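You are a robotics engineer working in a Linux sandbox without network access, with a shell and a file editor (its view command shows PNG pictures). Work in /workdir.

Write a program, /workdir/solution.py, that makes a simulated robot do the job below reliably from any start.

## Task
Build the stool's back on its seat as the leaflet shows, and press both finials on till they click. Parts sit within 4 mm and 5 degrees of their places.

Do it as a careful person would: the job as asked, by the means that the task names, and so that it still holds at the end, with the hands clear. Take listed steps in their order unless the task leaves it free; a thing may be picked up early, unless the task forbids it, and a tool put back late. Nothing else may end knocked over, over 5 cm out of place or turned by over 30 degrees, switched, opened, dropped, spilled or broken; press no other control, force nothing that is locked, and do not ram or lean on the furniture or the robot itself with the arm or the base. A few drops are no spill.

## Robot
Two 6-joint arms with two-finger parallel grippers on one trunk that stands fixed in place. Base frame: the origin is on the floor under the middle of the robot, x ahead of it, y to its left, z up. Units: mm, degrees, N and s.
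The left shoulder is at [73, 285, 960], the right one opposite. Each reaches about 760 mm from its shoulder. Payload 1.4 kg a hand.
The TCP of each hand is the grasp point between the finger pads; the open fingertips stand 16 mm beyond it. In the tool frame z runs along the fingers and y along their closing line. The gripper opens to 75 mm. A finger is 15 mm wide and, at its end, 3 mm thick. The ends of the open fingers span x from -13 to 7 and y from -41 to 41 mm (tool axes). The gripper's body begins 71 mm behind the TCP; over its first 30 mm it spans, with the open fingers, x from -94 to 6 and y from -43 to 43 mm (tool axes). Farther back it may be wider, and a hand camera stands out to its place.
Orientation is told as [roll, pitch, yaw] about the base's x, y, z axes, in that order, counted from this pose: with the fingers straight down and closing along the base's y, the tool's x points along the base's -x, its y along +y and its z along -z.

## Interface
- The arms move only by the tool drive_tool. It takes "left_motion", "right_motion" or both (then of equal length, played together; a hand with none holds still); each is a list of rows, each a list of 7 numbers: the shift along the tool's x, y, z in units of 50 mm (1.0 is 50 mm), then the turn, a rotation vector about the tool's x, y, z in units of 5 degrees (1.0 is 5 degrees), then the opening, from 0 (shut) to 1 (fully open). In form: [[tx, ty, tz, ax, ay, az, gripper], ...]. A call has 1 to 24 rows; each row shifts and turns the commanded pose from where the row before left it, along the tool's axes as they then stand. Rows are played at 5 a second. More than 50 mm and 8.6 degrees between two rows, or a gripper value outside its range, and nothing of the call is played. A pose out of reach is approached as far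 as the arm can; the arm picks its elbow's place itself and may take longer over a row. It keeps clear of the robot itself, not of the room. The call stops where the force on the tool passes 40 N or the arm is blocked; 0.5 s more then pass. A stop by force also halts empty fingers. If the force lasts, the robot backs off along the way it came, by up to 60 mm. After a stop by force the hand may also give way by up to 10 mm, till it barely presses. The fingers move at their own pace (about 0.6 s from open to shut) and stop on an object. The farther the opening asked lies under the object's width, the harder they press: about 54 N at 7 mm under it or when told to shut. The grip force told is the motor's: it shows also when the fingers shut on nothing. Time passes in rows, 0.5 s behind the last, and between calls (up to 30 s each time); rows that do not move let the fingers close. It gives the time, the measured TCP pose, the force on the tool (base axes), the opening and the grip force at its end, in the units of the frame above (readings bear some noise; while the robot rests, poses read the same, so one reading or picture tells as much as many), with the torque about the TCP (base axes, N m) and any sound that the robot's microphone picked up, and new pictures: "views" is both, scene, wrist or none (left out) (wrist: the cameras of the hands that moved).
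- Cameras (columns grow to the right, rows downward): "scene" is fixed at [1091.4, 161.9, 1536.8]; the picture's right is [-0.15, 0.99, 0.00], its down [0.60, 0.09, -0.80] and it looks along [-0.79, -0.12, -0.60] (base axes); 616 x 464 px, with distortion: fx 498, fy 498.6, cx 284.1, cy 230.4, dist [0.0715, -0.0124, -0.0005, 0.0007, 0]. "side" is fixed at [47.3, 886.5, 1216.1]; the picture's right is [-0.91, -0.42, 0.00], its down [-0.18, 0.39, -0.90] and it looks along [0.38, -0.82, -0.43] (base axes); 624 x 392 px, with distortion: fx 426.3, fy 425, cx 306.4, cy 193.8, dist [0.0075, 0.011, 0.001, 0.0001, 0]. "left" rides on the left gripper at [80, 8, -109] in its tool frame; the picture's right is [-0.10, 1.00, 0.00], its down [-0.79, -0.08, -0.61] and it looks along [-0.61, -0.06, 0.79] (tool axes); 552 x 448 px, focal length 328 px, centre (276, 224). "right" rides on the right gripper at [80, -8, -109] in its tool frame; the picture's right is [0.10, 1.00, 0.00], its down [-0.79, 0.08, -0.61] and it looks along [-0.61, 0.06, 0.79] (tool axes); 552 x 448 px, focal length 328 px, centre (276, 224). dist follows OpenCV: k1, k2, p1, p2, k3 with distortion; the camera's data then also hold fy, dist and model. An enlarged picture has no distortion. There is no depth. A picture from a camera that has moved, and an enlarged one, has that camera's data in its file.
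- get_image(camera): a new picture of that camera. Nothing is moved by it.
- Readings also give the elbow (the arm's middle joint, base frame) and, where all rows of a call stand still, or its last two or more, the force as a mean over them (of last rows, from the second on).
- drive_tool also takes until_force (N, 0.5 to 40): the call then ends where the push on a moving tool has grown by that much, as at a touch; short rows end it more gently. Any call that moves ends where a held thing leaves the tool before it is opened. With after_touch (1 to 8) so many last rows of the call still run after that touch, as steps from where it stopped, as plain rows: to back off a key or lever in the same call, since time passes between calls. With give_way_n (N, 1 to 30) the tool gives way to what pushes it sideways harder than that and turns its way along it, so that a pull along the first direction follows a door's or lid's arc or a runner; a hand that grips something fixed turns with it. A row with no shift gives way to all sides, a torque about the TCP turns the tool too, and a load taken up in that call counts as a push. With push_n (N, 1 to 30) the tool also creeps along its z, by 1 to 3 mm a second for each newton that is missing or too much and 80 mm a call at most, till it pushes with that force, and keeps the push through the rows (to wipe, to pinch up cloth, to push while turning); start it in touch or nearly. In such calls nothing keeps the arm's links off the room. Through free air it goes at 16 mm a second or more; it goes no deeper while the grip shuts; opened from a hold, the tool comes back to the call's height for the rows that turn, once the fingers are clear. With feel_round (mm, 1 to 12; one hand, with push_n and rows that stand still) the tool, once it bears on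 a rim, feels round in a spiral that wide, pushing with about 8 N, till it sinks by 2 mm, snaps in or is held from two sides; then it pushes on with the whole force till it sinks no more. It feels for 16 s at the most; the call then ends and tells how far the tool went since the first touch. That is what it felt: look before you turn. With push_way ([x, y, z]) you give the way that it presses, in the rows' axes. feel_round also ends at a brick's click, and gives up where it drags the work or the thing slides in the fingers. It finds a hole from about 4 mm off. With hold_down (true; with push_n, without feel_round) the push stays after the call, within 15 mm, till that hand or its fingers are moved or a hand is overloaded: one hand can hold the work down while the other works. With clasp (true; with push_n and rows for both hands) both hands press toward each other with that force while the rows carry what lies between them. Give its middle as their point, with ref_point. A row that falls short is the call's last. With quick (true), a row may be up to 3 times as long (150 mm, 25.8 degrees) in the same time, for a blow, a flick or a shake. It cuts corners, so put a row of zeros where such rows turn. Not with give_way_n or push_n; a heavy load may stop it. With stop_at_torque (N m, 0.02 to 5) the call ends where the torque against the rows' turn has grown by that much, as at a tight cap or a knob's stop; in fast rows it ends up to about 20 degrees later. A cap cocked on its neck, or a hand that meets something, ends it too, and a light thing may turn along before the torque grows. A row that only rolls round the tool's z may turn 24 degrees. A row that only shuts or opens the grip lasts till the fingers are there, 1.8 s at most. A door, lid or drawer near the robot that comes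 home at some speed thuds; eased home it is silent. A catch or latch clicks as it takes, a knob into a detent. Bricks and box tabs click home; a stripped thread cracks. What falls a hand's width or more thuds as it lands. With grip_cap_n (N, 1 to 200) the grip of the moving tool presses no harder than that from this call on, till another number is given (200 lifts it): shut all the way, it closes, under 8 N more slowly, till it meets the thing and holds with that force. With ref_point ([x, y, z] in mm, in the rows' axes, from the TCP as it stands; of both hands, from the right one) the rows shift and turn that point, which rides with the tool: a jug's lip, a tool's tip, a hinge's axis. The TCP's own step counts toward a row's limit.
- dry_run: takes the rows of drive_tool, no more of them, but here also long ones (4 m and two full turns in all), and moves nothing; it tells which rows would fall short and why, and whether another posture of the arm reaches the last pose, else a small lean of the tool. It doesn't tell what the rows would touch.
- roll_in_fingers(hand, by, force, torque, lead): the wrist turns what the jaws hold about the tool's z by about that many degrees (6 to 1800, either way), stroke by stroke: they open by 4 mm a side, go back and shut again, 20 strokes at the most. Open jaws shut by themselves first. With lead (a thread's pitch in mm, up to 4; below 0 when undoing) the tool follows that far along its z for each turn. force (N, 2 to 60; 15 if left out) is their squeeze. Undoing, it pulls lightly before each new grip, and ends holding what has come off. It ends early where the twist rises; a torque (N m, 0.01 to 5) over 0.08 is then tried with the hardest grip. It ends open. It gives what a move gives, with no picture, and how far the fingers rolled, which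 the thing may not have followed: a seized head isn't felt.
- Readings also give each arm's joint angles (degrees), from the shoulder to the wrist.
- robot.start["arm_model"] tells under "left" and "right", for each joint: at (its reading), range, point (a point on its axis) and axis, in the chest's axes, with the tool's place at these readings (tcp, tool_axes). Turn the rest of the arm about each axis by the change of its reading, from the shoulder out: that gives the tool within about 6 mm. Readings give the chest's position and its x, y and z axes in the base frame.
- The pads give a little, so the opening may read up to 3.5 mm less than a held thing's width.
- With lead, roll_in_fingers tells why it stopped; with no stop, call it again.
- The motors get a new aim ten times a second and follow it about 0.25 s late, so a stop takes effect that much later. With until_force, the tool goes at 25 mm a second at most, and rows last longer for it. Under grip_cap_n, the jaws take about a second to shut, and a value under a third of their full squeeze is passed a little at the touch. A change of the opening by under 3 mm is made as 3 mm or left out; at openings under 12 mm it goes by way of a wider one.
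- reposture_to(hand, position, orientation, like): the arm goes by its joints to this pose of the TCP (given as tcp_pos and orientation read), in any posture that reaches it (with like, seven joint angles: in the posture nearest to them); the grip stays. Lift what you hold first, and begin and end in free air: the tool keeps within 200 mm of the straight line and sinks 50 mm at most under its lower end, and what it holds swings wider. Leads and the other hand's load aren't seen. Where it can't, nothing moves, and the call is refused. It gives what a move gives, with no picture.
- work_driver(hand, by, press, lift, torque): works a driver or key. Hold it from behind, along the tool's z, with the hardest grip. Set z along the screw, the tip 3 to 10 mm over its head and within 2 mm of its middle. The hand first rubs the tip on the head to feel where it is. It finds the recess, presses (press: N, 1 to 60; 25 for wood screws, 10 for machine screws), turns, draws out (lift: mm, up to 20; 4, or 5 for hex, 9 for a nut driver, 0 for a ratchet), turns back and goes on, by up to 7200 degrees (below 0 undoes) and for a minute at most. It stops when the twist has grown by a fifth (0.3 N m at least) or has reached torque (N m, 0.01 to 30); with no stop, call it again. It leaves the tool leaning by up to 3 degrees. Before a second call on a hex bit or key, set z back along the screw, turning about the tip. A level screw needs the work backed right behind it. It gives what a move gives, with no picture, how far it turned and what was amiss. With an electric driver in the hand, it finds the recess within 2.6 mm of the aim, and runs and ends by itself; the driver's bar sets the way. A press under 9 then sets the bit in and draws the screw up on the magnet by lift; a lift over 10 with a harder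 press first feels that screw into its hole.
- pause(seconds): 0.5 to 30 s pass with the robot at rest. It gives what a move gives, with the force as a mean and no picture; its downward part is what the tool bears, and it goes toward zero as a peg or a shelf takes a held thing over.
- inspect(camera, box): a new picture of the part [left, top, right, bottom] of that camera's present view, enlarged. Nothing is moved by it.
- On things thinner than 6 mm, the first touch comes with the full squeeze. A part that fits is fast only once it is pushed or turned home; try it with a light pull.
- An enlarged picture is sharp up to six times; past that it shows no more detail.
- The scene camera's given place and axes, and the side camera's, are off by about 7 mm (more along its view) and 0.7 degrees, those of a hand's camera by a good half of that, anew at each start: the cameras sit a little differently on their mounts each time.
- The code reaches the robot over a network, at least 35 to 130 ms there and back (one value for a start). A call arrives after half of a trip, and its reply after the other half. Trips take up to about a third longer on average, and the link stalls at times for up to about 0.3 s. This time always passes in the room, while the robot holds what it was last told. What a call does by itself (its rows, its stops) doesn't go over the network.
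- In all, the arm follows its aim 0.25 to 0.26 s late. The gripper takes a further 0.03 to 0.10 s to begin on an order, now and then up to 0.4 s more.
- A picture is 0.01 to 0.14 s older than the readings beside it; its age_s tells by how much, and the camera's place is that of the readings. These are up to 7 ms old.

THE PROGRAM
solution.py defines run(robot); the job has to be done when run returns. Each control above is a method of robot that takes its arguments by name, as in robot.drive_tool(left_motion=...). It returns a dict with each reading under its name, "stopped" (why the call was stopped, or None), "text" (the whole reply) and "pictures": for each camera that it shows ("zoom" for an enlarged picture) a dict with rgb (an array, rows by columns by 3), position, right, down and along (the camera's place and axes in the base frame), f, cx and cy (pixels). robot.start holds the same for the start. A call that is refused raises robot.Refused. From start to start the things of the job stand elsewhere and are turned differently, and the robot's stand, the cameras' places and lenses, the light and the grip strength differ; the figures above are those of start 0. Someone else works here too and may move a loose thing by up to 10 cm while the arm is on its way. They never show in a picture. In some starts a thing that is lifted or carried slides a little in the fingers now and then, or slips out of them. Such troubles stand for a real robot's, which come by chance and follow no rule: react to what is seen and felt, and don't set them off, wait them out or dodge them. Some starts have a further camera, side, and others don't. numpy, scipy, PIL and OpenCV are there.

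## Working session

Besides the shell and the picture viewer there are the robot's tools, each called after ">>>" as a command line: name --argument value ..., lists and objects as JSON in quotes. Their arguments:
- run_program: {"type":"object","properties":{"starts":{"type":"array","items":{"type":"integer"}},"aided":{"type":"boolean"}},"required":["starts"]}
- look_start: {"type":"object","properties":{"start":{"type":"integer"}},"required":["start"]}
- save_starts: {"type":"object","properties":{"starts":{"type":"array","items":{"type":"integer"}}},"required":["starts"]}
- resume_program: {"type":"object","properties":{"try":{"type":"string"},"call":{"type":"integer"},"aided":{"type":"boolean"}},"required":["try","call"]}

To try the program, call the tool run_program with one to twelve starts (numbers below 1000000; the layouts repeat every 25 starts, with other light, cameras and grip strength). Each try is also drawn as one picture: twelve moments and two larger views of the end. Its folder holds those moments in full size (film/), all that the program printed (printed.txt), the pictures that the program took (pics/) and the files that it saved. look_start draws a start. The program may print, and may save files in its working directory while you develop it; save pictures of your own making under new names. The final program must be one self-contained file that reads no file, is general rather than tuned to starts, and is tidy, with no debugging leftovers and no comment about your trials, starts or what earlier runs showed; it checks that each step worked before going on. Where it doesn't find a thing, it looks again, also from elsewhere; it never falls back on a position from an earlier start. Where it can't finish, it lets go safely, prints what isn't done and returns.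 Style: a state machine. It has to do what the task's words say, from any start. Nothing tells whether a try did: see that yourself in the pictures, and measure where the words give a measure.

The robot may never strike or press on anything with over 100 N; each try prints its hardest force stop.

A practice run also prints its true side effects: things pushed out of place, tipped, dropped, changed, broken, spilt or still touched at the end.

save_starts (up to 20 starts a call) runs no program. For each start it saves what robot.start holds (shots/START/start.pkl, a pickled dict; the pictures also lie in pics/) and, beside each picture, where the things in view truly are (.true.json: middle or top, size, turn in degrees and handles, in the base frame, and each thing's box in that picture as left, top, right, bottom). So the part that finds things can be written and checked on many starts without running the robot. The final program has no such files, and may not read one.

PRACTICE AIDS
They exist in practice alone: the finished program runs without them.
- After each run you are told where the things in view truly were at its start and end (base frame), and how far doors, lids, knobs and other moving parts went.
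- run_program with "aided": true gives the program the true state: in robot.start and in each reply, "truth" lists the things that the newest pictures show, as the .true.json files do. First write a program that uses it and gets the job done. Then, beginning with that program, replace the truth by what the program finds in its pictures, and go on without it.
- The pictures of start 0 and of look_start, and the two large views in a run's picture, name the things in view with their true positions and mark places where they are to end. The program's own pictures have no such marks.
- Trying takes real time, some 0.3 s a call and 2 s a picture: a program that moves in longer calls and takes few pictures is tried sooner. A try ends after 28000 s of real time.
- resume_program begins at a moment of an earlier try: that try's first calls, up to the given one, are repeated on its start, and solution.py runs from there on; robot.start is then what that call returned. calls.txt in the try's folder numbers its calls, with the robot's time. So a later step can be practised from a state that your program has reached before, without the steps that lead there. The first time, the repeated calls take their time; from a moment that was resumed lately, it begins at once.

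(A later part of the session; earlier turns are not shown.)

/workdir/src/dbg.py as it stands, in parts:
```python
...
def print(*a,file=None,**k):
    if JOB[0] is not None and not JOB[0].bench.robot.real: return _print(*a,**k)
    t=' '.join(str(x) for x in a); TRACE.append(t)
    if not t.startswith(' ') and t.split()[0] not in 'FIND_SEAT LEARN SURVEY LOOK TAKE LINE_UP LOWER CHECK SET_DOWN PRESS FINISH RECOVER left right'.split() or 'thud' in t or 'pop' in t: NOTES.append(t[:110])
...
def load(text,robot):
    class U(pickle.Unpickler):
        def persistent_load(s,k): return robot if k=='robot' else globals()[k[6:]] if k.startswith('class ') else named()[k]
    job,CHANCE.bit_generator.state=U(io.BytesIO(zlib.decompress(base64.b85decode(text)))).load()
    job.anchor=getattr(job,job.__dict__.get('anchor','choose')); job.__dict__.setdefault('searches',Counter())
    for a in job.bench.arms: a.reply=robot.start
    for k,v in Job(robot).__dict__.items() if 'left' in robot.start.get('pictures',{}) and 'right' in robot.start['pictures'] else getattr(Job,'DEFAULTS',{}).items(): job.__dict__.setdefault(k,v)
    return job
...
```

>>> run_program --starts '[8,15,21,9,14,16,125,126,127,128,129,130]' --aided true

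```text
start 8: the program ran to its end; ended at 1361 s after 529 calls; force stops 0; side effects: none; picture: runs/027_start8/film.png
truly, at the start (base frame, mm): back post middle [625.0, -440.0, 842.0], turned -90.0 degrees; spindle middle [555.0, -300.0, 827.0], turned -90.0 degrees; spindle middle [485.0, -370.0, 827.0], turned -90.0 degrees; spindle middle [555.0, -370.0, 827.0], turned -90.0 degrees; spindle middle [555.0, -440.0, 827.0], turned -90.0 degrees; spindle middle [625.0, -370.0, 827.0], turned -90.0 degrees; spindle middle [485.0, -300.0, 827.0], turned -90.0 degrees; back post middle [625.0, -300.0, 842.0], turned -90.0 degrees; back rail middle [487.0, 306.0, 756.0], turned 130.0 degrees; ball finial middle [436.0, -314.0, 754.0], turned 160.0 degrees; ball finial middle [336.0, -304.0, 754.0], turned 57.0 degrees; stool seat middle [508.0, -50.0, 754.0], turned -90.0 degrees
truly, at the end (base frame, mm): back post middle [550.0, -172.0, 845.0], turned -81.0 degrees; spindle middle [630.0, -28.0, 830.0], turned -22.0 degrees; spindle middle [615.0, 14.0, 830.0], turned -29.0 degrees; spindle middle [630.0, -72.0, 830.0], turned -21.0 degrees; spindle middle [615.0, -114.0, 830.0], turned -37.0 degrees; spindle middle [588.0, -149.0, 830.0], turned -57.0 degrees; spindle middle [588.0, 49.0, 830.0], turned -57.0 degrees; back post middle [550.0, 73.0, 845.0], turned -56.0 degrees; back rail middle [589.0, -50.0, 914.0], turned -90.0 degrees; ball finial middle [550.0, -172.0, 949.0], turned -24.0 degrees; ball finial middle [550.0, 73.0, 949.0], turned -115.0 degrees
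the finial is not where it was | SEARCH #410 t=937  | SEARCH #413 t=941  | SEARCH #416 t=956  | SEARCH #419 t=974  | SEARCH #422 t=989  | SEARCH #425 t=1002  | SEARCH #428 t=1013  | SEARCH #437 t=1044  | SEARCH #440 t=1069  | SEARCH #449 t=1091  | SEARCH #452 t=1114  | SEARCH #455 t=1118  | SEARCH #458 t=1129  | SEARCH #461 t=1138  | SEARCH #464 t=1155  | END #529 t=1361 placed 11

start 15: the program ran to its end; ended at 1227 s after 501 calls; force stops 0; side effects: none; picture: runs/027_start15/film.png
truly, at the start (base frame, mm): back post middle [525.0, -440.0, 842.0], turned -90.0 degrees; spindle middle [455.0, -300.0, 827.0], turned -90.0 degrees; spindle middle [385.0, -370.0, 827.0], turned -90.0 degrees; spindle middle [455.0, -370.0, 827.0], turned -90.0 degrees; spindle middle [455.0, -440.0, 827.0], turned -90.0 degrees; spindle middle [525.0, -370.0, 827.0], turned -90.0 degrees; spindle middle [385.0, -300.0, 827.0], turned -90.0 degrees; back post middle [525.0, -300.0, 842.0], turned -90.0 degrees; back rail middle [418.0, 314.0, 756.0], turned -55.0 degrees; ball finial middle [623.0, -438.0, 754.0], turned -21.0 degrees; ball finial middle [299.0, -424.0, 754.0], turned 114.0 degrees; stool seat middle [408.0, -50.0, 754.0], turned -90.0 degrees
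truly, at the end (base frame, mm): back post middle [449.0, -172.0, 845.0], turned -60.0 degrees; spindle middle [515.0, -114.0, 830.0], turned -54.0 degrees; spindle middle [487.0, 49.0, 830.0], turned -64.0 degrees; spindle middle [515.0, 14.0, 830.0], turned 0.0 degrees; spindle middle [530.0, -28.0, 830.0], turned 0.0 degrees; spindle middle [487.0, -149.0, 830.0], turned -58.0 degrees; spindle middle [530.0, -73.0, 830.0], turned -59.0 degrees; back post middle [450.0, 72.0, 845.0], turned -90.0 degrees; back rail middle [489.0, -50.0, 914.0], turned -90.0 degrees; ball finial middle [450.0, 72.0, 949.0], turned 145.0 degrees; ball finial middle [450.0, -172.0, 949.0], turned -176.0 degrees; stool seat middle [407.0, -50.0, 754.0], turned -90.0 degrees
the spindle 4 does not go in | the right arm has not arrived | END #501 t=1227 placed 11

start 21: the program ran to its end; ended at 1184 s after 503 calls; force stops 0; side effects: none; picture: runs/027_start21/film.png
truly, at the start (base frame, mm): back post middle [525.0, -390.0, 842.0], turned -90.0 degrees; spindle middle [455.0, -250.0, 827.0], turned -90.0 degrees; spindle middle [385.0, -320.0, 827.0], turned -90.0 degrees; spindle middle [455.0, -320.0, 827.0], turned -90.0 degrees; spindle middle [455.0, -390.0, 827.0], turned -90.0 degrees; spindle middle [525.0, -320.0, 827.0], turned -90.0 degrees; spindle middle [385.0, -250.0, 827.0], turned -90.0 degrees; back post middle [525.0, -250.0, 842.0], turned -90.0 degrees; back rail middle [426.0, 331.0, 756.0], turned -61.0 degrees; ball finial middle [339.0, -284.0, 754.0], turned 133.0 degrees; ball finial middle [248.0, -264.0, 754.0], turned -105.0 degrees; stool seat middle [408.0, 0.0, 754.0], turned -90.0 degrees
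truly, at the end (base frame, mm): back post middle [450.0, -122.0, 845.0], turned -59.0 degrees; spindle middle [487.0, -99.0, 830.0], turned -77.0 degrees; spindle middle [515.0, 64.0, 830.0], turned -28.0 degrees; spindle middle [530.0, 22.0, 830.0], turned -21.0 degrees; spindle middle [488.0, 99.0, 830.0], turned -45.0 degrees; spindle middle [530.0, -22.0, 830.0], turned -45.0 degrees; spindle middle [515.0, -64.0, 830.0], turned -94.0 degrees; back post middle [450.0, 123.0, 845.0], turned -90.0 degrees; back rail middle [489.0, 0.0, 914.0], turned -90.0 degrees; ball finial middle [450.0, -122.0, 949.0], turned 103.0 degrees; ball finial middle [450.0, 123.0, 949.0], turned -29.0 degrees
STOPPED 313 stopped in row 12 (right hand): the held thing left the tool; the commanded pose is now the measur | the right arm was stopped: stopped in row 12 (right hand): the held thing left the tool; the commanded pose is | the right finial does not go in | the right finial does not go in | the hand does not get to the finial | END #503 t=1184 placed 11

start 9: the program ran to its end; ended at 1028 s after 450 calls; force stops 0; side effects: none; picture: runs/027_start9/film.png
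truly, at the start (base frame, mm): back post middle [525.0, -290.0, 842.0], turned -90.0 degrees; spindle middle [455.0, -150.0, 827.0], turned -90.0 degrees; spindle middle [385.0, -220.0, 827.0], turned -90.0 degrees; spindle middle [455.0, -220.0, 827.0], turned -90.0 degrees; spindle middle [455.0, -290.0, 827.0], turned -90.0 degrees; spindle middle [525.0, -220.0, 827.0], turned -90.0 degrees; spindle middle [385.0, -150.0, 827.0], turned -90.0 degrees; back post middle [525.0, -150.0, 842.0], turned -90.0 degrees; back rail middle [388.0, 466.0, 756.0], turned -97.0 degrees; ball finial middle [603.0, -206.0, 754.0], turned 69.0 degrees; ball finial middle [603.0, -381.0, 754.0], turned 15.0 degrees; stool seat middle [408.0, 100.0, 754.0], turned -90.0 degrees
truly, at the end (base frame, mm): back post middle [450.0, -22.0, 845.0], turned -64.0 degrees; spindle middle [530.0, 123.0, 830.0], turned -17.0 degrees; spindle middle [530.0, 78.0, 830.0], turned -25.0 degrees; spindle middle [515.0, 36.0, 830.0], turned -60.0 degrees; spindle middle [515.0, 164.0, 830.0], turned -10.0 degrees; spindle middle [487.0, 1.0, 830.0], turned -68.0 degrees; spindle middle [487.0, 199.0, 830.0], turned -52.0 degrees; back post middle [449.0, 222.0, 845.0], turned -97.0 degrees; back rail middle [489.0, 100.0, 914.0], turned -90.0 degrees; ball finial middle [450.0, 222.0, 949.0], turned -39.0 degrees; ball finial middle [450.0, -22.0, 949.0], turned -57.0 degrees; stool seat middle [408.0, 100.0, 754.0], turned -90.0 degrees; leaflet middle [699.0, 505.0, 873.0], turned -103.0 degrees
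the left finial does not go in | END #450 t=1028 placed 11

start 14: the program ran to its end; ended at 1065 s after 462 calls; force stops 0; side effects: none; picture: runs/027_start14/film.png
truly, at the start (base frame, mm): back post middle [575.0, -340.0, 842.0], turned -90.0 degrees; spindle middle [505.0, -200.0, 827.0], turned -90.0 degrees; spindle middle [435.0, -270.0, 827.0], turned -90.0 degrees; spindle middle [505.0, -270.0, 827.0], turned -90.0 degrees; spindle middle [505.0, -340.0, 827.0], turned -90.0 degrees; spindle middle [575.0, -270.0, 827.0], turned -90.0 degrees; spindle middle [435.0, -200.0, 827.0], turned -90.0 degrees; back post middle [575.0, -200.0, 842.0], turned -90.0 degrees; back rail middle [476.0, 375.0, 756.0], turned -143.0 degrees; ball finial middle [651.0, -44.0, 754.0], turned -7.0 degrees; ball finial middle [368.0, -159.0, 754.0], turned -56.0 degrees; stool seat middle [458.0, 50.0, 754.0], turned -90.0 degrees
truly, at the end (base frame, mm): back post middle [500.0, -72.0, 845.0], turned -58.0 degrees; spindle middle [565.0, -14.0, 830.0], turned -66.0 degrees; spindle middle [580.0, 72.0, 830.0], turned -11.0 degrees; spindle middle [580.0, 28.0, 830.0], turned -36.0 degrees; spindle middle [565.0, 114.0, 830.0], turned -36.0 degrees; spindle middle [537.0, -49.0, 830.0], turned -62.0 degrees; spindle middle [537.0, 149.0, 830.0], turned -56.0 degrees; back post middle [500.0, 172.0, 845.0], turned -60.0 degrees; back rail middle [539.0, 50.0, 914.0], turned -90.0 degrees; ball finial middle [500.0, 172.0, 949.0], turned 168.0 degrees; ball finial middle [500.0, -73.0, 949.0], turned -147.0 degrees; stool seat middle [458.0, 50.0, 754.0], turned -90.0 degrees
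the rail is not seen in front of the hand | END #462 t=1065 placed 11

start 16: the program ran to its end; ended at 1472 s after 563 calls; force stops 0; side effects: none; picture: runs/027_start16/film.png
truly, at the start (base frame, mm): back post middle [525.0, -390.0, 842.0], turned -90.0 degrees; spindle middle [455.0, -250.0, 827.0], turned -90.0 degrees; spindle middle [385.0, -320.0, 827.0], turned -90.0 degrees; spindle middle [455.0, -320.0, 827.0], turned -90.0 degrees; spindle middle [455.0, -390.0, 827.0], turned -90.0 degrees; spindle middle [525.0, -320.0, 827.0], turned -90.0 degrees; spindle middle [385.0, -250.0, 827.0], turned -90.0 degrees; back post middle [525.0, -250.0, 842.0], turned -90.0 degrees; back rail middle [374.0, 322.0, 756.0], turned -143.0 degrees; ball finial middle [299.0, -260.0, 754.0], turned -123.0 degrees; ball finial middle [662.0, -382.0, 754.0], turned -111.0 degrees; stool seat middle [408.0, 0.0, 754.0], turned -90.0 degrees
truly, at the end (base frame, mm): back post middle [450.0, -122.0, 845.0], turned -55.0 degrees; spindle middle [530.0, 22.0, 830.0], turned -16.0 degrees; spindle middle [530.0, -22.0, 830.0], turned -3.0 degrees; spindle middle [515.0, -64.0, 830.0], turned -42.0 degrees; spindle middle [487.0, 99.0, 830.0], turned -44.0 degrees; spindle middle [488.0, -99.0, 830.0], turned -57.0 degrees; spindle middle [515.0, 64.0, 830.0], turned 23.0 degrees; back post middle [450.0, 122.0, 845.0], turned -96.0 degrees; back rail middle [489.0, 0.0, 914.0], turned -90.0 degrees; ball finial middle [450.0, -122.0, 949.0], turned -114.0 degrees; ball finial middle [450.0, 123.0, 949.0], turned 108.0 degrees; leaflet middle [684.0, 405.0, 873.0], turned -91.0 degrees
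the left post does not sit right | the finial is not where it was | SEARCH #417 t=958  | SEARCH #420 t=962  | SEARCH #423 t=980  | SEARCH #432 t=1015  | SEARCH #435 t=1039  | SEARCH #438 t=1057  | SEARCH #447 t=1094  | SEARCH #450 t=1116  | SEARCH #453 t=1128  | the hand does not get to the finial | END #563 t=1472 placed 11

start 125: the program ran to its end; ended at 1106 s after 474 calls; force stops 0; side effects: none; picture: runs/027_start125/film.png
truly, at the start (base frame, mm): back post middle [475.0, -340.0, 842.0], turned -90.0 degrees; spindle middle [405.0, -200.0, 827.0], turned -90.0 degrees; spindle middle [335.0, -270.0, 827.0], turned -90.0 degrees; spindle middle [405.0, -270.0, 827.0], turned -90.0 degrees; spindle middle [405.0, -340.0, 827.0], turned -90.0 degrees; spindle middle [475.0, -270.0, 827.0], turned -90.0 degrees; spindle middle [335.0, -200.0, 827.0], turned -90.0 degrees; back post middle [475.0, -200.0, 842.0], turned -90.0 degrees; back rail middle [357.0, 369.0, 756.0], turned 154.0 degrees; ball finial middle [417.0, -463.0, 754.0], turned -75.0 degrees; ball finial middle [231.0, -309.0, 754.0], turned 82.0 degrees; stool seat middle [358.0, 50.0, 754.0], turned -90.0 degrees
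truly, at the end (base frame, mm): back post middle [400.0, -72.0, 845.0], turned -79.0 degrees; spindle middle [465.0, 114.0, 830.0], turned -1.0 degrees; spindle middle [480.0, 27.0, 830.0], turned -90.0 degrees; spindle middle [465.0, -14.0, 830.0], turned -33.0 degrees; spindle middle [480.0, 72.0, 830.0], turned -35.0 degrees; spindle middle [437.0, -49.0, 830.0], turned -62.0 degrees; spindle middle [438.0, 149.0, 830.0], turned -56.0 degrees; back post middle [400.0, 172.0, 845.0], turned -103.0 degrees; back rail middle [439.0, 50.0, 914.0], turned -90.0 degrees; ball finial middle [400.0, 172.0, 949.0], turned -34.0 degrees; ball finial middle [400.0, -72.0, 949.0], turned -128.0 degrees; leaflet middle [660.0, 316.0, 873.0], turned -86.0 degrees; stool seat middle [357.0, 50.0, 754.0], turned -90.0 degrees
END #474 t=1106 placed 11

start 126: the program ran to its end; ended at 1182 s after 498 calls; force stops 0; side effects: none; picture: runs/027_start126/film.png
truly, at the start (base frame, mm): back post middle [575.0, -390.0, 842.0], turned -90.0 degrees; spindle middle [505.0, -250.0, 827.0], turned -90.0 degrees; spindle middle [435.0, -320.0, 827.0], turned -90.0 degrees; spindle middle [505.0, -320.0, 827.0], turned -90.0 degrees; spindle middle [505.0, -390.0, 827.0], turned -90.0 degrees; spindle middle [575.0, -320.0, 827.0], turned -90.0 degrees; spindle middle [435.0, -250.0, 827.0], turned -90.0 degrees; back post middle [575.0, -250.0, 842.0], turned -90.0 degrees; back rail middle [453.0, 358.0, 756.0], turned 3.0 degrees; ball finial middle [535.0, -198.0, 754.0], turned 47.0 degrees; ball finial middle [303.0, -199.0, 754.0], turned -33.0 degrees; stool seat middle [458.0, 0.0, 754.0], turned -90.0 degrees
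truly, at the end (base frame, mm): back post middle [499.0, -123.0, 845.0], turned -55.0 degrees; spindle middle [580.0, -23.0, 830.0], turned -46.0 degrees; spindle middle [538.0, 99.0, 830.0], turned -30.0 degrees; spindle middle [580.0, 22.0, 830.0], turned -13.0 degrees; spindle middle [565.0, -65.0, 830.0], turned -48.0 degrees; spindle middle [537.0, -99.0, 830.0], turned -57.0 degrees; spindle middle [565.0, 64.0, 830.0], turned -17.0 degrees; back post middle [500.0, 122.0, 845.0], turned -82.0 degrees; back rail middle [539.0, 0.0, 914.0], turned -90.0 degrees; ball finial middle [499.0, -123.0, 949.0], turned 64.0 degrees; ball finial middle [500.0, 122.0, 949.0], turned 96.0 degrees
SEARCH #64 t=96  | SEARCH #67 t=129  | SEARCH #70 t=142  | SEARCH #73 t=155  | SEARCH #76 t=163  | SEARCH #85 t=196  | SEARCH #88 t=214  | the right finial does not go in | END #498 t=1182 placed 11

start 127: the program ran to its end; ended at 1032 s after 444 calls; force stops 0; side effects: none; picture: runs/027_start127/film.png
truly, at the start (base frame, mm): back post middle [525.0, -290.0, 842.0], turned -90.0 degrees; spindle middle [455.0, -150.0, 827.0], turned -90.0 degrees; spindle middle [385.0, -220.0, 827.0], turned -90.0 degrees; spindle middle [455.0, -220.0, 827.0], turned -90.0 degrees; spindle middle [455.0, -290.0, 827.0], turned -90.0 degrees; spindle middle [525.0, -220.0, 827.0], turned -90.0 degrees; spindle middle [385.0, -150.0, 827.0], turned -90.0 degrees; back post middle [525.0, -150.0, 842.0], turned -90.0 degrees; back rail middle [452.0, 400.0, 756.0], turned -1.0 degrees; ball finial middle [372.0, -104.0, 754.0], turned 152.0 degrees; ball finial middle [368.0, -387.0, 754.0], turned 148.0 degrees; stool seat middle [408.0, 100.0,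 754.0], turned -90.0 degrees
truly, at the end (base frame, mm): back post middle [450.0, -22.0, 845.0], turned -60.0 degrees; spindle middle [530.0, 122.0, 830.0], turned -15.0 degrees; spindle middle [530.0, 78.0, 830.0], turned -24.0 degrees; spindle middle [515.0, 36.0, 830.0], turned -60.0 degrees; spindle middle [515.0, 164.0, 830.0], turned -8.0 degrees; spindle middle [487.0, 1.0, 830.0], turned -53.0 degrees; spindle middle [487.0, 199.0, 830.0], turned -46.0 degrees; back post middle [450.0, 222.0, 845.0], turned -89.0 degrees; back rail middle [489.0, 100.0, 914.0], turned -90.0 degrees; ball finial middle [450.0, 222.0, 949.0], turned -87.0 degrees; ball finial middle [450.0, -22.0, 949.0], turned -118.0 degrees; stool seat middle [408.0, 100.0, 754.0], turned -90.0 degrees
END #444 t=1032 placed 11

start 128: the program ran to its end; ended at 1015 s after 438 calls; force stops 0; side effects: none; picture: runs/027_start128/film.png
truly, at the start (base frame, mm): back post middle [575.0, -390.0, 842.0], turned -90.0 degrees; spindle middle [505.0, -250.0, 827.0], turned -90.0 degrees; spindle middle [435.0, -320.0, 827.0], turned -90.0 degrees; spindle middle [505.0, -320.0, 827.0], turned -90.0 degrees; spindle middle [505.0, -390.0, 827.0], turned -90.0 degrees; spindle middle [575.0, -320.0, 827.0], turned -90.0 degrees; spindle middle [435.0, -250.0, 827.0], turned -90.0 degrees; back post middle [575.0, -250.0, 842.0], turned -90.0 degrees; back rail middle [472.0, 368.0, 756.0], turned -50.0 degrees; ball finial middle [486.0, -494.0, 754.0], turned -106.0 degrees; ball finial middle [329.0, -254.0, 754.0], turned 154.0 degrees; stool seat middle [458.0, 0.0, 754.0], turned -90.0 degrees
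truly, at the end (base frame, mm): back post middle [500.0, -122.0, 845.0], turned -56.0 degrees; spindle middle [580.0, -22.0, 830.0], turned -48.0 degrees; spindle middle [565.0, 64.0, 830.0], turned -8.0 degrees; spindle middle [580.0, 22.0, 830.0], turned -23.0 degrees; spindle middle [565.0, -64.0, 830.0], turned -39.0 degrees; spindle middle [537.0, -99.0, 830.0], turned -68.0 degrees; spindle middle [537.0, 99.0, 830.0], turned -76.0 degrees; back post middle [500.0, 122.0, 845.0], turned -91.0 degrees; back rail middle [539.0, 0.0, 914.0], turned -90.0 degrees; ball finial middle [500.0, -122.0, 949.0], turned -62.0 degrees; ball finial middle [500.0, 122.0, 949.0], turned -121.0 degrees
the hand does not get to the finial | END #438 t=1015 placed 11

start 129: the program ran to its end; ended at 978 s after 436 calls; force stops 0; side effects: none; picture: runs/027_start129/film.png
truly, at the start (base frame, mm): back post middle [575.0, -290.0, 842.0], turned -90.0 degrees; spindle middle [505.0, -150.0, 827.0], turned -90.0 degrees; spindle middle [435.0, -220.0, 827.0], turned -90.0 degrees; spindle middle [505.0, -220.0, 827.0], turned -90.0 degrees; spindle middle [505.0, -290.0, 827.0], turned -90.0 degrees; spindle middle [575.0, -220.0, 827.0], turned -90.0 degrees; spindle middle [435.0, -150.0, 827.0], turned -90.0 degrees; back post middle [575.0, -150.0, 842.0], turned -90.0 degrees; back rail middle [440.0, 503.0, 756.0], turned -49.0 degrees; ball finial middle [444.0, -101.0, 754.0], turned 126.0 degrees; ball finial middle [336.0, -176.0, 754.0], turned 83.0 degrees; stool seat middle [458.0, 100.0, 754.0], turned -90.0 degrees
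truly, at the end (base frame, mm): back post middle [500.0, -22.0, 845.0], turned -59.0 degrees; spindle middle [565.0, 36.0, 830.0], turned -78.0 degrees; spindle middle [580.0, 122.0, 830.0], turned -26.0 degrees; spindle middle [580.0, 78.0, 830.0], turned -48.0 degrees; spindle middle [565.0, 164.0, 830.0], turned -37.0 degrees; spindle middle [537.0, 1.0, 830.0], turned -68.0 degrees; spindle middle [537.0, 199.0, 830.0], turned -67.0 degrees; back post middle [500.0, 222.0, 845.0], turned -80.0 degrees; back rail middle [539.0, 100.0, 914.0], turned -90.0 degrees; ball finial middle [500.0, 222.0, 949.0], turned -6.0 degrees; ball finial middle [500.0, -22.0, 949.0], turned -140.0 degrees; stool seat middle [458.0, 100.0, 754.0], turned -90.0 degrees
END #436 t=978 placed 11

start 130: the program ran to its end; ended at 1097 s after 464 calls; force stops 0; side effects: none; picture: runs/027_start130/film.png
truly, at the start (base frame, mm): back post middle [475.0, -340.0, 842.0], turned -90.0 degrees; spindle middle [405.0, -200.0, 827.0], turned -90.0 degrees; spindle middle [335.0, -270.0, 827.0], turned -90.0 degrees; spindle middle [405.0, -270.0, 827.0], turned -90.0 degrees; spindle middle [405.0, -340.0, 827.0], turned -90.0 degrees; spindle middle [475.0, -270.0, 827.0], turned -90.0 degrees; spindle middle [335.0, -200.0, 827.0], turned -90.0 degrees; back post middle [475.0, -200.0, 842.0], turned -90.0 degrees; back rail middle [430.0, 371.0, 756.0], turned -36.0 degrees; ball finial middle [557.0, -10.0, 754.0], turned 156.0 degrees; ball finial middle [210.0, -198.0, 754.0], turned -105.0 degrees; stool seat middle [358.0, 50.0, 754.0], turned -90.0 degrees
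truly, at the end (base frame, mm): back post middle [400.0, -72.0, 845.0], turned -60.0 degrees; spindle middle [465.0, 114.0, 830.0], turned -9.0 degrees; spindle middle [480.0, 28.0, 830.0], turned 0.0 degrees; spindle middle [465.0, -15.0, 830.0], turned -30.0 degrees; spindle middle [480.0, 72.0, 830.0], turned -25.0 degrees; spindle middle [437.0, -49.0, 830.0], turned -61.0 degrees; spindle middle [438.0, 149.0, 830.0], turned -57.0 degrees; back post middle [400.0, 172.0, 845.0], turned -111.0 degrees; back rail middle [439.0, 50.0, 914.0], turned -90.0 degrees; ball finial middle [400.0, 172.0, 949.0], turned -4.0 degrees; ball finial middle [400.0, -72.0, 949.0], turned -32.0 degrees; stool seat middle [358.0, 50.0, 754.0], turned -90.0 degrees; leaflet middle [721.0, 444.0, 873.0], turned -87.0 degrees
END #464 t=1097 placed 11
```

```bash
cd /workdir; cp -r src src_027; sh(){ echo "== $1"; grep -n -B$3 -A$4 "$2" runs/027_start$1/trace.txt | cut -c1-190; }; sh 15 "does not go in" 12 12; sh 16 "sit right" 12 12; sh 14 "not seen in front" 6 10
```

```text
== 15
37-   fit group #116 r [ 2.2 -4.1 -4.4] moved [ 2.5 -3.2 -0.5] lean 0.7@85 yaw 0.0 q 0.75
38-   fit spindle #116 r [  52.1 -398.2  -22.6] moved [-0.1 -0.1 -0.2] lean 0.9@77 yaw 0.0 q 0.77
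39-   approach right 3 miss [-1.6  1.6 -0.8] bias [ 0.  -0.3 -0.3 -0.2  0.   0.3]
40-LINE_UP #122 t=268 
41-   fit spindle #128 rl [129.6  17.   23.3] moved [ 1.5 -0.9  1.1] lean 1.2@75 yaw 66.9 q 0.91
42-   fit spindle #128 rl [129.7  16.8  23.4] moved [ 1.2 -0.6  1.2] lean 1.5@89 yaw 66.9 q 0.92
43-   approach right 3 miss [ 0.7 -0.8 -0.6] bias [ 0.1 -0.3 -0.  -0.1 -0.   0.1]
44-   fit spindle #133 rl [129.5  21.3   3.1] moved [-0.9 -1.1 -2.2] lean 0.5@-68 yaw 67.3 q 0.92
45-   approach right 3 miss [-0.1 -0.4  0.1] bias [ 0.3 -0.4  0.3 -0.5  0.3  0.5]
46-   fit spindle #138 rl [130.5  22.4   6. ] moved [ 0.1 -0.1 -0.1] lean 0.4@-115 yaw 67.6 q 0.90
47-LOWER #138 t=302 
48-   sink: tcp off [ 5.3  7.5 14.1] turn [ 1.5 -2.2  0.5] F [-2.9 -0.5  5.8] w 16.4
49:the spindle 4 does not go in
50-RECOVER #141 t=310 
51-LINE_UP #143 t=313 
52-   fit spindle #149 rl [124.5  12.8  27.7] moved [-0.8  5.1  1.8] lean 11.1@75 yaw 74.7 q 0.90
53-   fit spindle #149 rl [124.3  12.5  28. ] moved [-0.5  5.9  1.8] lean 11.9@74 yaw 74.7 q 0.89
54-   approach right 1 miss [-0.7 -0.2 -1.2] bias [ 0.1 -0.3  0.5 -0.8  0.1  0.4]
55-   fit spindle #152 rl [131.1  21.    3.6] moved [ 2.1 -0.7 -1.2] lean 1.0@47 yaw 75.2 q 0.90
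56-   approach right 1 miss [ 0.3 -0.7  0.3] bias [ 0.1 -0.3  0.5 -0.8  0.   0.4]
57-   fit spindle #155 rl [130.6  21.4   6.2] moved [ 0.7 -0.1 -0.1] lean 0.4@31 yaw 74.8 q 0.89
58-LOWER #155 t=328 
59-   sink: tcp off [-0.2 -1.7 -0.8] turn [-0.2  0.3 -0.2] F [-0.7 -0.1  3.6] w 16.4
60-CHECK #156 t=332 
61-   release: off [-0.  -1.7 -0.8] lean 0.4@23 yaw 74.8 F [-0.7 -0.1  3.6] w 16.4
== 16
112-LINE_UP #243 t=495 
113-   fit post #251 rl [ 41.7 122.3  15.3] moved [-2.3 -1.3 -7.7] lean 0.8@17 yaw 1.0 q 0.69
114-   fit post #251 rl [ 41.4 122.7  15.5] moved [-0.8 -1.8 -7.6] lean 1.8@-10 yaw 1.0 q 0.69
115-   approach right 3 miss [-1.6 -0.4 -0.4] bias [-0.  -0.   0.  -0.4  0.5  0.2]
116-   fit post #256 rl [ 48.2 124.8   7.9] moved [0.4 1.9 2.2] lean 0.4@-146 yaw 0.2 q 0.68
117-   approach right 3 miss [-0.2 -0.1  0.4] bias [-0.1 -0.1  0.4 -1.   0.5 -0.2]
118-   fit post #261 rl [ 47.5 122.4   6.6] moved [0.1 0.1 0.1] lean 0.8@13 yaw -0.1 q 0.69
119-LOWER #261 t=537 
120-   sink: tcp off [-0.4 -0.6  0.2] turn [0.3 0.1 0.1] F [-1.2 -1.7  3.9] w 24.0
121-CHECK #262 t=541 
122-   release: off [-0.4 -0.7  0.2] lean 0.3@-75 yaw 0.1 F [-1.2 -1.7  3.9] w 24.0
123-   fit post #266 rl [ 49.  123.3 -13.7] moved [ 0.1 -0.3  6.3] lean 0.6@-125 yaw -0.0 q 0.53
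124:the left post does not sit right
125-RECOVER #266 t=546 
126-LOOK #267 t=549 
127-   fit post #275 ll [ 49.1 122.8 -19. ] moved [-0.   0.5 -5.4] lean 0.4@163 yaw 0.0 q 0.84
128-TAKE #275 t=565 right post no. 1 at [ 121.3 -393.6   76.2] cost 5 tilt 61 head -15 -> right post
129-   fit group #278 r [-3.  -3.5 -5. ] moved [-1.4 -1.8  1. ] lean 1.1@70 yaw 0.2 q 0.81
130-   fit post #278 r [ 119.1 -397.4  -21.9] moved [0.  0.1 0. ] lean 1.3@69 yaw 0.2 q 0.81
131-   approach right 3 miss [-0.5 -0.4 -0.4] bias [ 0.  -0.4 -0.3  0.6  0.  -0. ]
132-LINE_UP #284 t=589 
133-   fit post #290 rl [  47.8 -124.7   21.9] moved [ 2.6  0.9 -1.6] lean 2.6@2 yaw 21.8 q 0.91
134-   fit post #290 rl [  47.8 -124.7   21.9] moved [ 2.7  1.  -1.7] lean 2.7@4 yaw 21.8 q 0.91
135-   approach right 3 miss [-0.3 -1.3 -2.1] bias [ 0.3 -0.7 -0.2 -0.3  0.3  0.1]
136-   fit post #295 rl [  47.9 -122.2    5.4] moved [-0.6  1.6  1.5] lean 0.0@4 yaw 22.5 q 0.89
== 14
139-SET_DOWN #307 t=676 
140-   release: off [ 2.6  0.5 -0.1] lean 0.1@163 yaw 44.5 F [-0.2 -0.5  1.5] w 30.5
141-LOOK #312 t=690 
142-   fit rail #318 ll [-80.1 322.6 -28.6] moved [ 8.   4.3 -0.7] lean 0.2@-28 yaw 39.8 q 0.89
143-TAKE #318 t=700 left rail no. 9 at [-12.  379.3 -12.7] cost 8 tilt 29 head -10 -> rail
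144-   fit rail #321 l [-76.9 327.9 -28.3] moved [3.6 4.8 0.3] lean 0.4@-39 yaw 39.4 q 0.02
145:the rail is not seen in front of the hand
146-RECOVER #321 t=705 
147-LOOK #322 t=707 
148-   fit rail #328 ll [-63.3 343.6 -28.3] moved [-22.1  48.    0.2] lean 0.2@25 yaw 70.8 q 0.19
149-   fit rail #328 ll [-48.5 395.3 -14.5] moved [38.6 37.6 19.3] lean 11.0@-54 yaw 54.6 q 0.50
150-LOOK #328 t=715 
151-   fit rail #334 ll [-47.6 412.3 -27.8] moved [-1.6  0.2 -0.2] lean 0.2@-124 yaw 38.8 q 0.87
152-   fit rail #334 ll [-46.6 412.9 -33.3] moved [-0.   0.9 -2.7] lean 2.6@177 yaw 39.1 q 0.91
153-TAKE #334 t=728 left rail no. 9 at [ 21.4 467.8 -11.6] cost 9 tilt 30 head -11 -> rail
154-   fit rail #337 l [-48.5 410.  -27.9] moved [-0.9 -2.4  0.4] lean 0.4@-146 yaw 38.8 q 0.89
155-   approach left 1 miss [-0.7  0.4  0.8] bias [ 0.1  0.   0.  -0.1  0.2  0.3]
```

```bash
cd /workdir; sh(){ echo "== $1"; grep -n -B$3 -A$4 "$2" runs/027_start$1/trace.txt | cut -c1-170; }; sh 9 "does not go in" 12 1; sh 126 "does not go in" 12 1;  sh 21 "does not go in" 12 1; sh 21 "STOPPED" 6 16
```

```text
== 9
178-   fit group #365 l [2.4 0.5 0.2] moved [2.4 0.5 0.2] lean 0.0@0 yaw 0.0 q 0.87
179-   fit group #365 r [ 4.3 -1.2  0.9] moved [ 4.3 -1.1  0.9] lean 0.0@-45 yaw 0.1 q 0.77
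180-   fit group #365 r [0.4 0.8 0.1] moved [0.4 0.8 0.1] lean 0.0@0 yaw 0.0 q 0.78
181-   fit finial #365 lr [ 47.1 122.5 179.7] moved [-0.7  0.3 -0.6] lean 0.6@-15 yaw -15.1 q 0.81
182-   approach left 1 miss [-0.  -0.7  0.2] bias [ 0.1 -0.1 -0.1  0.2  0.2  0.2]
183-   fit group #368 l [-0.2 -0.2 -0.1] moved [-0.5 -0.   0.4] lean 0.3@-174 yaw 0.1 q 0.85
184-   fit group #368 l [ 1.4 -0.5  0.1] moved [ 1.4 -0.5  0.1] lean 0.0@0 yaw 0.0 q 0.88
185-   fit group #368 r [ 3.9 -2.1  0.8] moved [ 3.9 -2.   0.7] lean 0.1@60 yaw 0.0 q 0.70
186-   fit group #368 r [0.9 1.6 0.1] moved [0.9 1.6 0.1] lean 0.0@0 yaw 0.0 q 0.88
187-   fit finial #368 lr [ 48.6 122.6 180.1] moved [ 0.   0.6 -0.1] lean 1.0@138 yaw -15.1 q 0.81
188-LOWER #368 t=823 
189-   sink: tcp off [ 5.2 -0.4 10.5] turn [-0.2 -1.9  0. ] F [ 1.8  0.5 10.6] w 28.3
190:the left finial does not go in
191-RECOVER #371 t=832 
== 126
210-   fit group #418 r [ 0.2 -0.   0.2] moved [ 0.2 -0.   0.2] lean 0.0@0 yaw 0.0 q 0.78
211-   fit group #418 l [2.5 0.  1.5] moved [2.5 0.  1.4] lean 0.0@-9 yaw 0.0 q 0.75
212-   fit group #418 l [ 0.8 -0.5  0.2] moved [ 0.8 -0.5  0.2] lean 0.0@0 yaw 0.0 q 0.82
213-   fit finial #418 rl [  46.8 -121.9  179.6] moved [-1.   1.   0.6] lean 0.6@-30 yaw 22.5 q 0.82
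214-   approach right 1 miss [ 0.1 -0.2 -0.9] bias [ 0.3 -0.3 -0.5  0.2  0.6  0. ]
215-   fit group #421 r [-1.9 -0.6  0.5] moved [-2.1 -0.3  0.8] lean 0.2@-137 yaw 0.3 q 0.83
216-   fit group #421 r [1.3 1.8 0.2] moved [1.3 1.8 0.2] lean 0.0@0 yaw 0.0 q 0.86
217-   fit group #421 l [ 3.1 -0.7  1.1] moved [ 3.1 -0.5  1.1] lean 0.0@44 yaw 0.1 q 0.75
218-   fit group #421 l [ 0.8 -0.4  0.1] moved [ 0.8 -0.4  0.1] lean 0.0@0 yaw 0.0 q 0.81
219-   fit finial #421 rl [  49.  -123.9  178.6] moved [ 0.5 -0.9 -0.4] lean 0.2@61 yaw 22.4 q 0.85
220-LOWER #421 t=989 
221-   sink: tcp off [3.9 0.7 9.7] turn [ 0.6 -1.8 -0. ] F [4.6 1.3 6.4] w 28.0
222:the right finial does not go in
223-RECOVER #424 t=1000 
== 21
189-   fit group #371 r [-1.   1.1 -0.1] moved [-1.   1.1 -0.1] lean 0.0@0 yaw 0.0 q 0.79
190-   fit group #371 l [ 3.5 -2.6  1.6] moved [ 3.5 -1.7  1.6] lean 0.1@83 yaw 0.5 q 0.82
191-   fit group #371 l [ 1.3 -1.1  0.5] moved [ 1.3 -1.1  0.5] lean 0.0@0 yaw 0.0 q 0.83
192-   fit finial #371 rl [  49.3 -123.9  180. ] moved [ 0.5 -0.7 -0.3] lean 1.1@-175 yaw 22.4 q 0.70
193-   approach right 1 miss [-0.   0.1 -1.6] bias [ 0.1 -0.3 -0.3  0.3  0.3  0.3]
194-   fit group #374 r [ 0.7 -1.9 -1. ] moved [ 0.3 -1.5 -0.4] lean 0.5@134 yaw 0.0 q 0.87
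195-   fit group #374 r [0.1 0.3 0.1] moved [0.1 0.3 0.1] lean 0.0@0 yaw 0.0 q 0.67
196-   fit group #374 l [ 4.1 -2.3  1.4] moved [ 4.2 -1.8  1.2] lean 0.1@40 yaw 0.2 q 0.75
197-   fit group #374 l [ 1.9 -1.5  0.4] moved [ 1.9 -1.5  0.4] lean 0.0@0 yaw 0.0 q 0.82
198-   fit finial #374 rl [  47.1 -122.3  178.9] moved [-0.9  0.5  0.4] lean 0.7@12 yaw 22.8 q 0.71
199-LOWER #374 t=856 
200-   sink: tcp off [ 1.8  0.9 10.4] turn [ 0.7 -1.6  0.2] F [2.5 0.9 7. ] w 27.7
201:the right finial does not go in
202-RECOVER #377 t=865 
--
212-   fit group #388 r [-1.4  1.6 -0. ] moved [-1.4  1.6 -0. ] lean 0.0@0 yaw 0.0 q 0.69
213-   fit group #388 l [ 3.1 -1.7  1.9] moved [ 3.2 -1.   1.7] lean 0.1@36 yaw 0.4 q 0.78
214-   fit group #388 l [ 1.5 -0.6  0.4] moved [ 1.5 -0.6  0.4] lean 0.0@0 yaw 0.0 q 0.81
215-   fit finial #388 rl [  51.4 -126.   175.5] moved [ 3.6 -3.1 -3.1] lean 3.0@38 yaw 22.5 q 0.80
216-   approach right 2 miss [-0.2  0.3 -1.8] bias [ 0.1 -0.3 -0.1  0.2  0.2  0.3]
217-   fit group #392 r [-0.5 -1.8 -1.6] moved [-0.6 -1.7 -1.5] lean 0.3@105 yaw -0.1 q 0.86
218-   fit group #392 r [-0.9  2.  -0. ] moved [-0.9  2.  -0. ] lean 0.0@0 yaw 0.0 q 0.76
219-   fit group #392 l [ 2.9 -1.5  1.8] moved [ 3.1 -0.8  1.4] lean 0.2@-7 yaw 0.4 q 0.77
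220-   fit group #392 l [ 2.1 -0.8  0.5] moved [ 2.1 -0.8  0.5] lean 0.0@0 yaw 0.0 q 0.85
221-   fit finial #392 rl [  48.5 -122.9  177.9] moved [ 0.4 -0.7 -0.3] lean 1.1@-73 yaw 22.8 q 0.74
222-LOWER #392 t=889 
223-   sink: tcp off [5.1 0.9 9.5] turn [ 0.4 -1.6 -0.1] F [3.8 1.6 9. ] w 27.7
224:the right finial does not go in
225-RECOVER #395 t=898 
== 21
149-   fit finial #302 r [ -79.1 -276.1  -17.2] moved [-0.2  0.3  0. ] lean 79.0@-48 yaw -48.1 q 0.94
150-   fit finial #302 r [ -80.6 -276.4  -17.2] moved [-0.   0.4  0. ] lean 79.0@-49 yaw -49.3 q 0.92
151-TAKE #302 t=640 right finial no. 10 at [ -64.6 -292.2  -13. ] cost 49 tilt 4 head 0 -> (array([-70., -35.,  15.]), 79)
152-   fit finial #305 r [ -81.4 -275.3  -16.3] moved [-2.3  0.8  0.9] lean 79.0@-48 yaw -48.1 q 0.93
153-   approach right 2 miss [-1.3 -1.1  0.6] bias [ 0.   0.  -0.4  0.1 -0.   0.1]
154-SET_DOWN #310 t=682 
155:STOPPED 313 stopped in row 12 (right hand): the held thing left the tool; the commanded pose is now the measured one
156-the right arm was stopped: stopped in row 12 (right hand): the held thing left the tool; the commanded pose is now the measured one
157-RECOVER #313 t=691 
158-SET_DOWN #316 t=697 
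159-   release: off [ 1.2  0.2 -0.8] lean 78.9@-100 yaw -100.4 F [ 0.5 -0.2  5.6] w 28.8
160-LOOK #321 t=708 
161-   fit finial #329 r [-74.5  -9.4  10.8] moved [-0.6 -0.3  0. ] lean 79.0@-80 yaw -80.3 q 0.93
162-   fit finial #329 r [-75.2 -11.1  10.8] moved [ 0.8 -0.8  0. ] lean 79.0@-79 yaw -79.9 q 0.77
163-TAKE #329 t=723 right finial no. 10 at [-70.9 -30.6  15. ] cost 24 tilt 44 head -260 -> (array([-112., -105.,   22.]), 0)
164-   fit finial #332 r [-76.5  -8.2  10.2] moved [-2.   1.2 -0.6] lean 79.0@-80 yaw -80.3 q 0.93
165-   approach right 1 miss [1.1 0.  0.4] bias [ 0.1  0.  -0.1  0.3  0.1 -0.2]
166-SET_DOWN #336 t=768 
167-   release: off [-0.3 -2.4  4.5] lean 1.5@91 yaw 105.6 F [-1.6 -2.   4.3] w 29.0
168-LOOK #343 t=786 
169-   fit finial #349 r [-110.  -105.5    0. ] moved [-0.6 -0.9  0. ] lean 0.0@0 yaw -0.4 q 0.85
170-   fit finial #349 r [-110.8 -105.5    0. ] moved [ 0.2 -0.5  0. ] lean 0.0@0 yaw 1.2 q 0.86
171-TAKE #349 t=796 right finial no. 10 at [-110.8 -105.5   22. ] cost 4 tilt 15 head 46 -> right finial
```

```bash
cd /workdir; cat tools/tr.py; python - <<'EOF'
import pickle
L=pickle.load(open('runs/027_start9/log.pkl','rb'))
for n in (367,368):
    print(L[n]['name'],L[n]['kw']); 
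    for t in L[n]['reply'].get('truth',[])[:12]: print('  ',{k:v for k,v in t.items() if k not in('box',)})
print(L[369]['reply']['text']); print(L[369]['reply'].keys())
EOF
```

```text
"""tr.py RUN name first last: truth of things whose name holds `name`, when it changes"""
import sys,pickle,glob,numpy as np
D,name,a,b=sys.argv[1],sys.argv[2],int(sys.argv[3]),int(sys.argv[4])
L=pickle.load(open(glob.glob(f'/workdir/runs/{D}*')[0]+'/log.pkl','rb'))
last=[]; out=[]
for i,e in enumerate(L):
    if a<=i<=b and 'truth' in e.get('reply',{}):
        t=[np.r_[x['centre'],x.get('tilt',0),x['yaw']] for x in e['reply']['truth'] if name in x['name']]
        for v in t:
            if not any((abs(v-u)<[4,4,4,2,8]).all() for u in last): out.append('%d:(%d,%d,%d) t%d y%d'%(i,*v))
        if t: last=[next((u for u in last if (abs(v-u)<[4,4,4,2,8]).all()),v) for v in t]
print(' | '.join(out))
get_image {'camera': 'left'}
   {'name': 'back post', 'centre': [450.0, -22.0, 845.0], 'size': [26.0, 26.0, 194.0], 'yaw': -64.0, 'tilt': 0, 'foot_top_z': [748.0, 942.0]}
   {'name': 'spindle', 'centre': [530.0, 122.0, 830.0], 'size': [17.0, 17.0, 164.0], 'yaw': -17.0, 'tilt': 0, 'foot_top_z': [748.0, 912.0]}
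   {'name': 'spindle', 'centre': [530.0, 78.0, 830.0], 'size': [17.0, 17.0, 164.0], 'yaw': -24.0, 'tilt': 0, 'foot_top_z': [748.0, 912.0]}
   {'name': 'spindle', 'centre': [515.0, 36.0, 830.0], 'size': [17.0, 17.0, 164.0], 'yaw': -60.0, 'tilt': 0, 'foot_top_z': [748.0, 912.0]}
   {'name': 'spindle', 'centre': [515.0, 164.0, 830.0], 'size': [17.0, 17.0, 164.0], 'yaw': -9.0, 'tilt': 0, 'foot_top_z': [748.0, 912.0]}
   {'name': 'spindle', 'centre': [487.0, 1.0, 830.0], 'size': [17.0, 17.0, 164.0], 'yaw': -69.0, 'tilt': 0, 'foot_top_z': [748.0, 912.0]}
   {'name': 'spindle', 'centre': [487.0, 199.0, 830.0], 'size': [17.0, 17.0, 164.0], 'yaw': -51.0, 'tilt': 0, 'foot_top_z': [748.0, 912.0]}
   {'name': 'back post', 'centre': [450.0, 222.0, 845.0], 'size': [26.0, 26.0, 194.0], 'yaw': -96.0, 'tilt': 0, 'foot_top_z': [748.0, 942.0]}
   {'name': 'back rail', 'centre': [489.0, 100.0, 914.0], 'size': [284.0, 117.0, 32.0], 'yaw': -90.0, 'tilt': 0, 'foot_top_z': [898.0, 930.0]}
   {'name': 'ball finial', 'centre': [451.0, 223.0, 966.0], 'size': [30.0, 30.0, 37.0], 'yaw': -39.0, 'tilt': 1, 'foot_top_z': [947.0, 985.0]}
   {'name': 'ball finial', 'centre': [603.0, -381.0, 754.0], 'size': [30.0, 30.0, 37.0], 'yaw': 15.0, 'tilt': 79, 'foot_top_z': [736.0, 773.0]}
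   {'name': 'stool seat', 'centre': [408.0, 100.0, 754.0], 'size': [320.0, 305.0, 28.0], 'yaw': -90.0, 'tilt': 0, 'foot_top_z': [740.0, 768.0]}
inspect {'camera': 'right', 'box': [195, 43, 369, 184]}
   {'name': 'back post', 'centre': [450.0, -22.0, 845.0], 'size': [26.0, 26.0, 194.0], 'yaw': -64.0, 'tilt': 0, 'foot_top_z': [748.0, 942.0]}
   {'name': 'spindle', 'centre': [530.0, 122.0, 830.0], 'size': [17.0, 17.0, 164.0], 'yaw': -17.0, 'tilt': 0, 'foot_top_z': [748.0, 912.0]}
   {'name': 'spindle', 'centre': [530.0, 78.0, 830.0], 'size': [17.0, 17.0, 164.0], 'yaw': -24.0, 'tilt': 0, 'foot_top_z': [748.0, 912.0]}
   {'name': 'spindle', 'centre': [515.0, 36.0, 830.0], 'size': [17.0, 17.0, 164.0], 'yaw': -60.0, 'tilt': 0, 'foot_top_z': [748.0, 912.0]}
   {'name': 'spindle', 'centre': [515.0, 164.0, 830.0], 'size': [17.0, 17.0, 164.0], 'yaw': -9.0, 'tilt': 0, 'foot_top_z': [748.0, 912.0]}
   {'name': 'spindle', 'centre': [487.0, 1.0, 830.0], 'size': [17.0, 17.0, 164.0], 'yaw': -69.0, 'tilt': 0, 'foot_top_z': [748.0, 912.0]}
   {'name': 'spindle', 'centre': [487.0, 199.0, 830.0], 'size': [17.0, 17.0, 164.0], 'yaw': -51.0, 'tilt': 0, 'foot_top_z': [748.0, 912.0]}
   {'name': 'back post', 'centre': [450.0, 222.0, 845.0], 'size': [26.0, 26.0, 194.0], 'yaw': -96.0, 'tilt': 0, 'foot_top_z': [748.0, 942.0]}
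   {'name': 'back rail', 'centre': [489.0, 100.0, 914.0], 'size': [284.0, 117.0, 32.0], 'yaw': -90.0, 'tilt': 0, 'foot_top_z': [898.0, 930.0]}
   {'name': 'ball finial', 'centre': [451.0, 223.0, 966.0], 'size': [30.0, 30.0, 37.0], 'yaw': -39.0, 'tilt': 1, 'foot_top_z': [947.0, 985.0]}
   {'name': 'ball finial', 'centre': [603.0, -381.0, 754.0], 'size': [30.0, 30.0, 37.0], 'yaw': 15.0, 'tilt': 79, 'foot_top_z': [736.0, 773.0]}
   {'name': 'stool seat', 'centre': [408.0, 100.0, 754.0], 'size': [320.0, 305.0, 28.0], 'yaw': -90.0, 'tilt': 0, 'foot_top_z': [740.0, 768.0]}
clock: 828.0
left_tcp_pos: [457.7, 219.0, 968.2]
left_orientation: [1.7, -19.6, -16.9]
left_force: [2.1, -0.1, 10.7]
left_mean force: [1.77, 0.46, 10.6]
left_torque: [-0.03, 0.19, -0.05]
left_width: 28.3
left_finger_force: 49.8
left_joint angles: [12.0, 20.8, 0.0, 82.3, 57.2, 90.0, -4.6]
left_elbow: [171.2, 276.1, 1207.2]
right_tcp_pos: [377.6, 109.6, 1059.3]
right_orientation: [7.9, -44.7, 49.3]
right_force: [-2.8, -3.1, -2.0]
right_mean force: [-3.51, -4.21, -2.34]
right_torque: [-0.06, 0.02, -0.07]
right_width: 74.8
right_finger_force: 0.0
right_joint angles: [49.7, 26.3, 0.0, 63.0, 46.0, 82.4, 0.3]
right_elbow: [147.9, -196.0, 1197.1]
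left joints allow a turn about the tool's z of: [50.0, -120.0]
chest position: [-0.2, -0.2, 959.9]
chest axes: [[1.0, 0.0, 0.0002], [0.0, 1.0, 0.0001], [-0.0002, -0.0001, 1.0]]
dict_keys(['stopped', 'text', 'clock', 'left_tcp_pos', 'left_orientation', 'left_force', 'left_mean force', 'left_torque', 'left_width', 'left_finger_force', 'left_joint angles', 'left_elbow', 'right_tcp_pos', 'right_orientation', 'right_force', 'right_mean force', 'right_torque', 'right_width', 'right_finger_force', 'right_joint angles', 'right_elbow', "left joints allow a turn about the tool's z of", 'chest position', 'chest axes', 'truth', 'pictures'])
```

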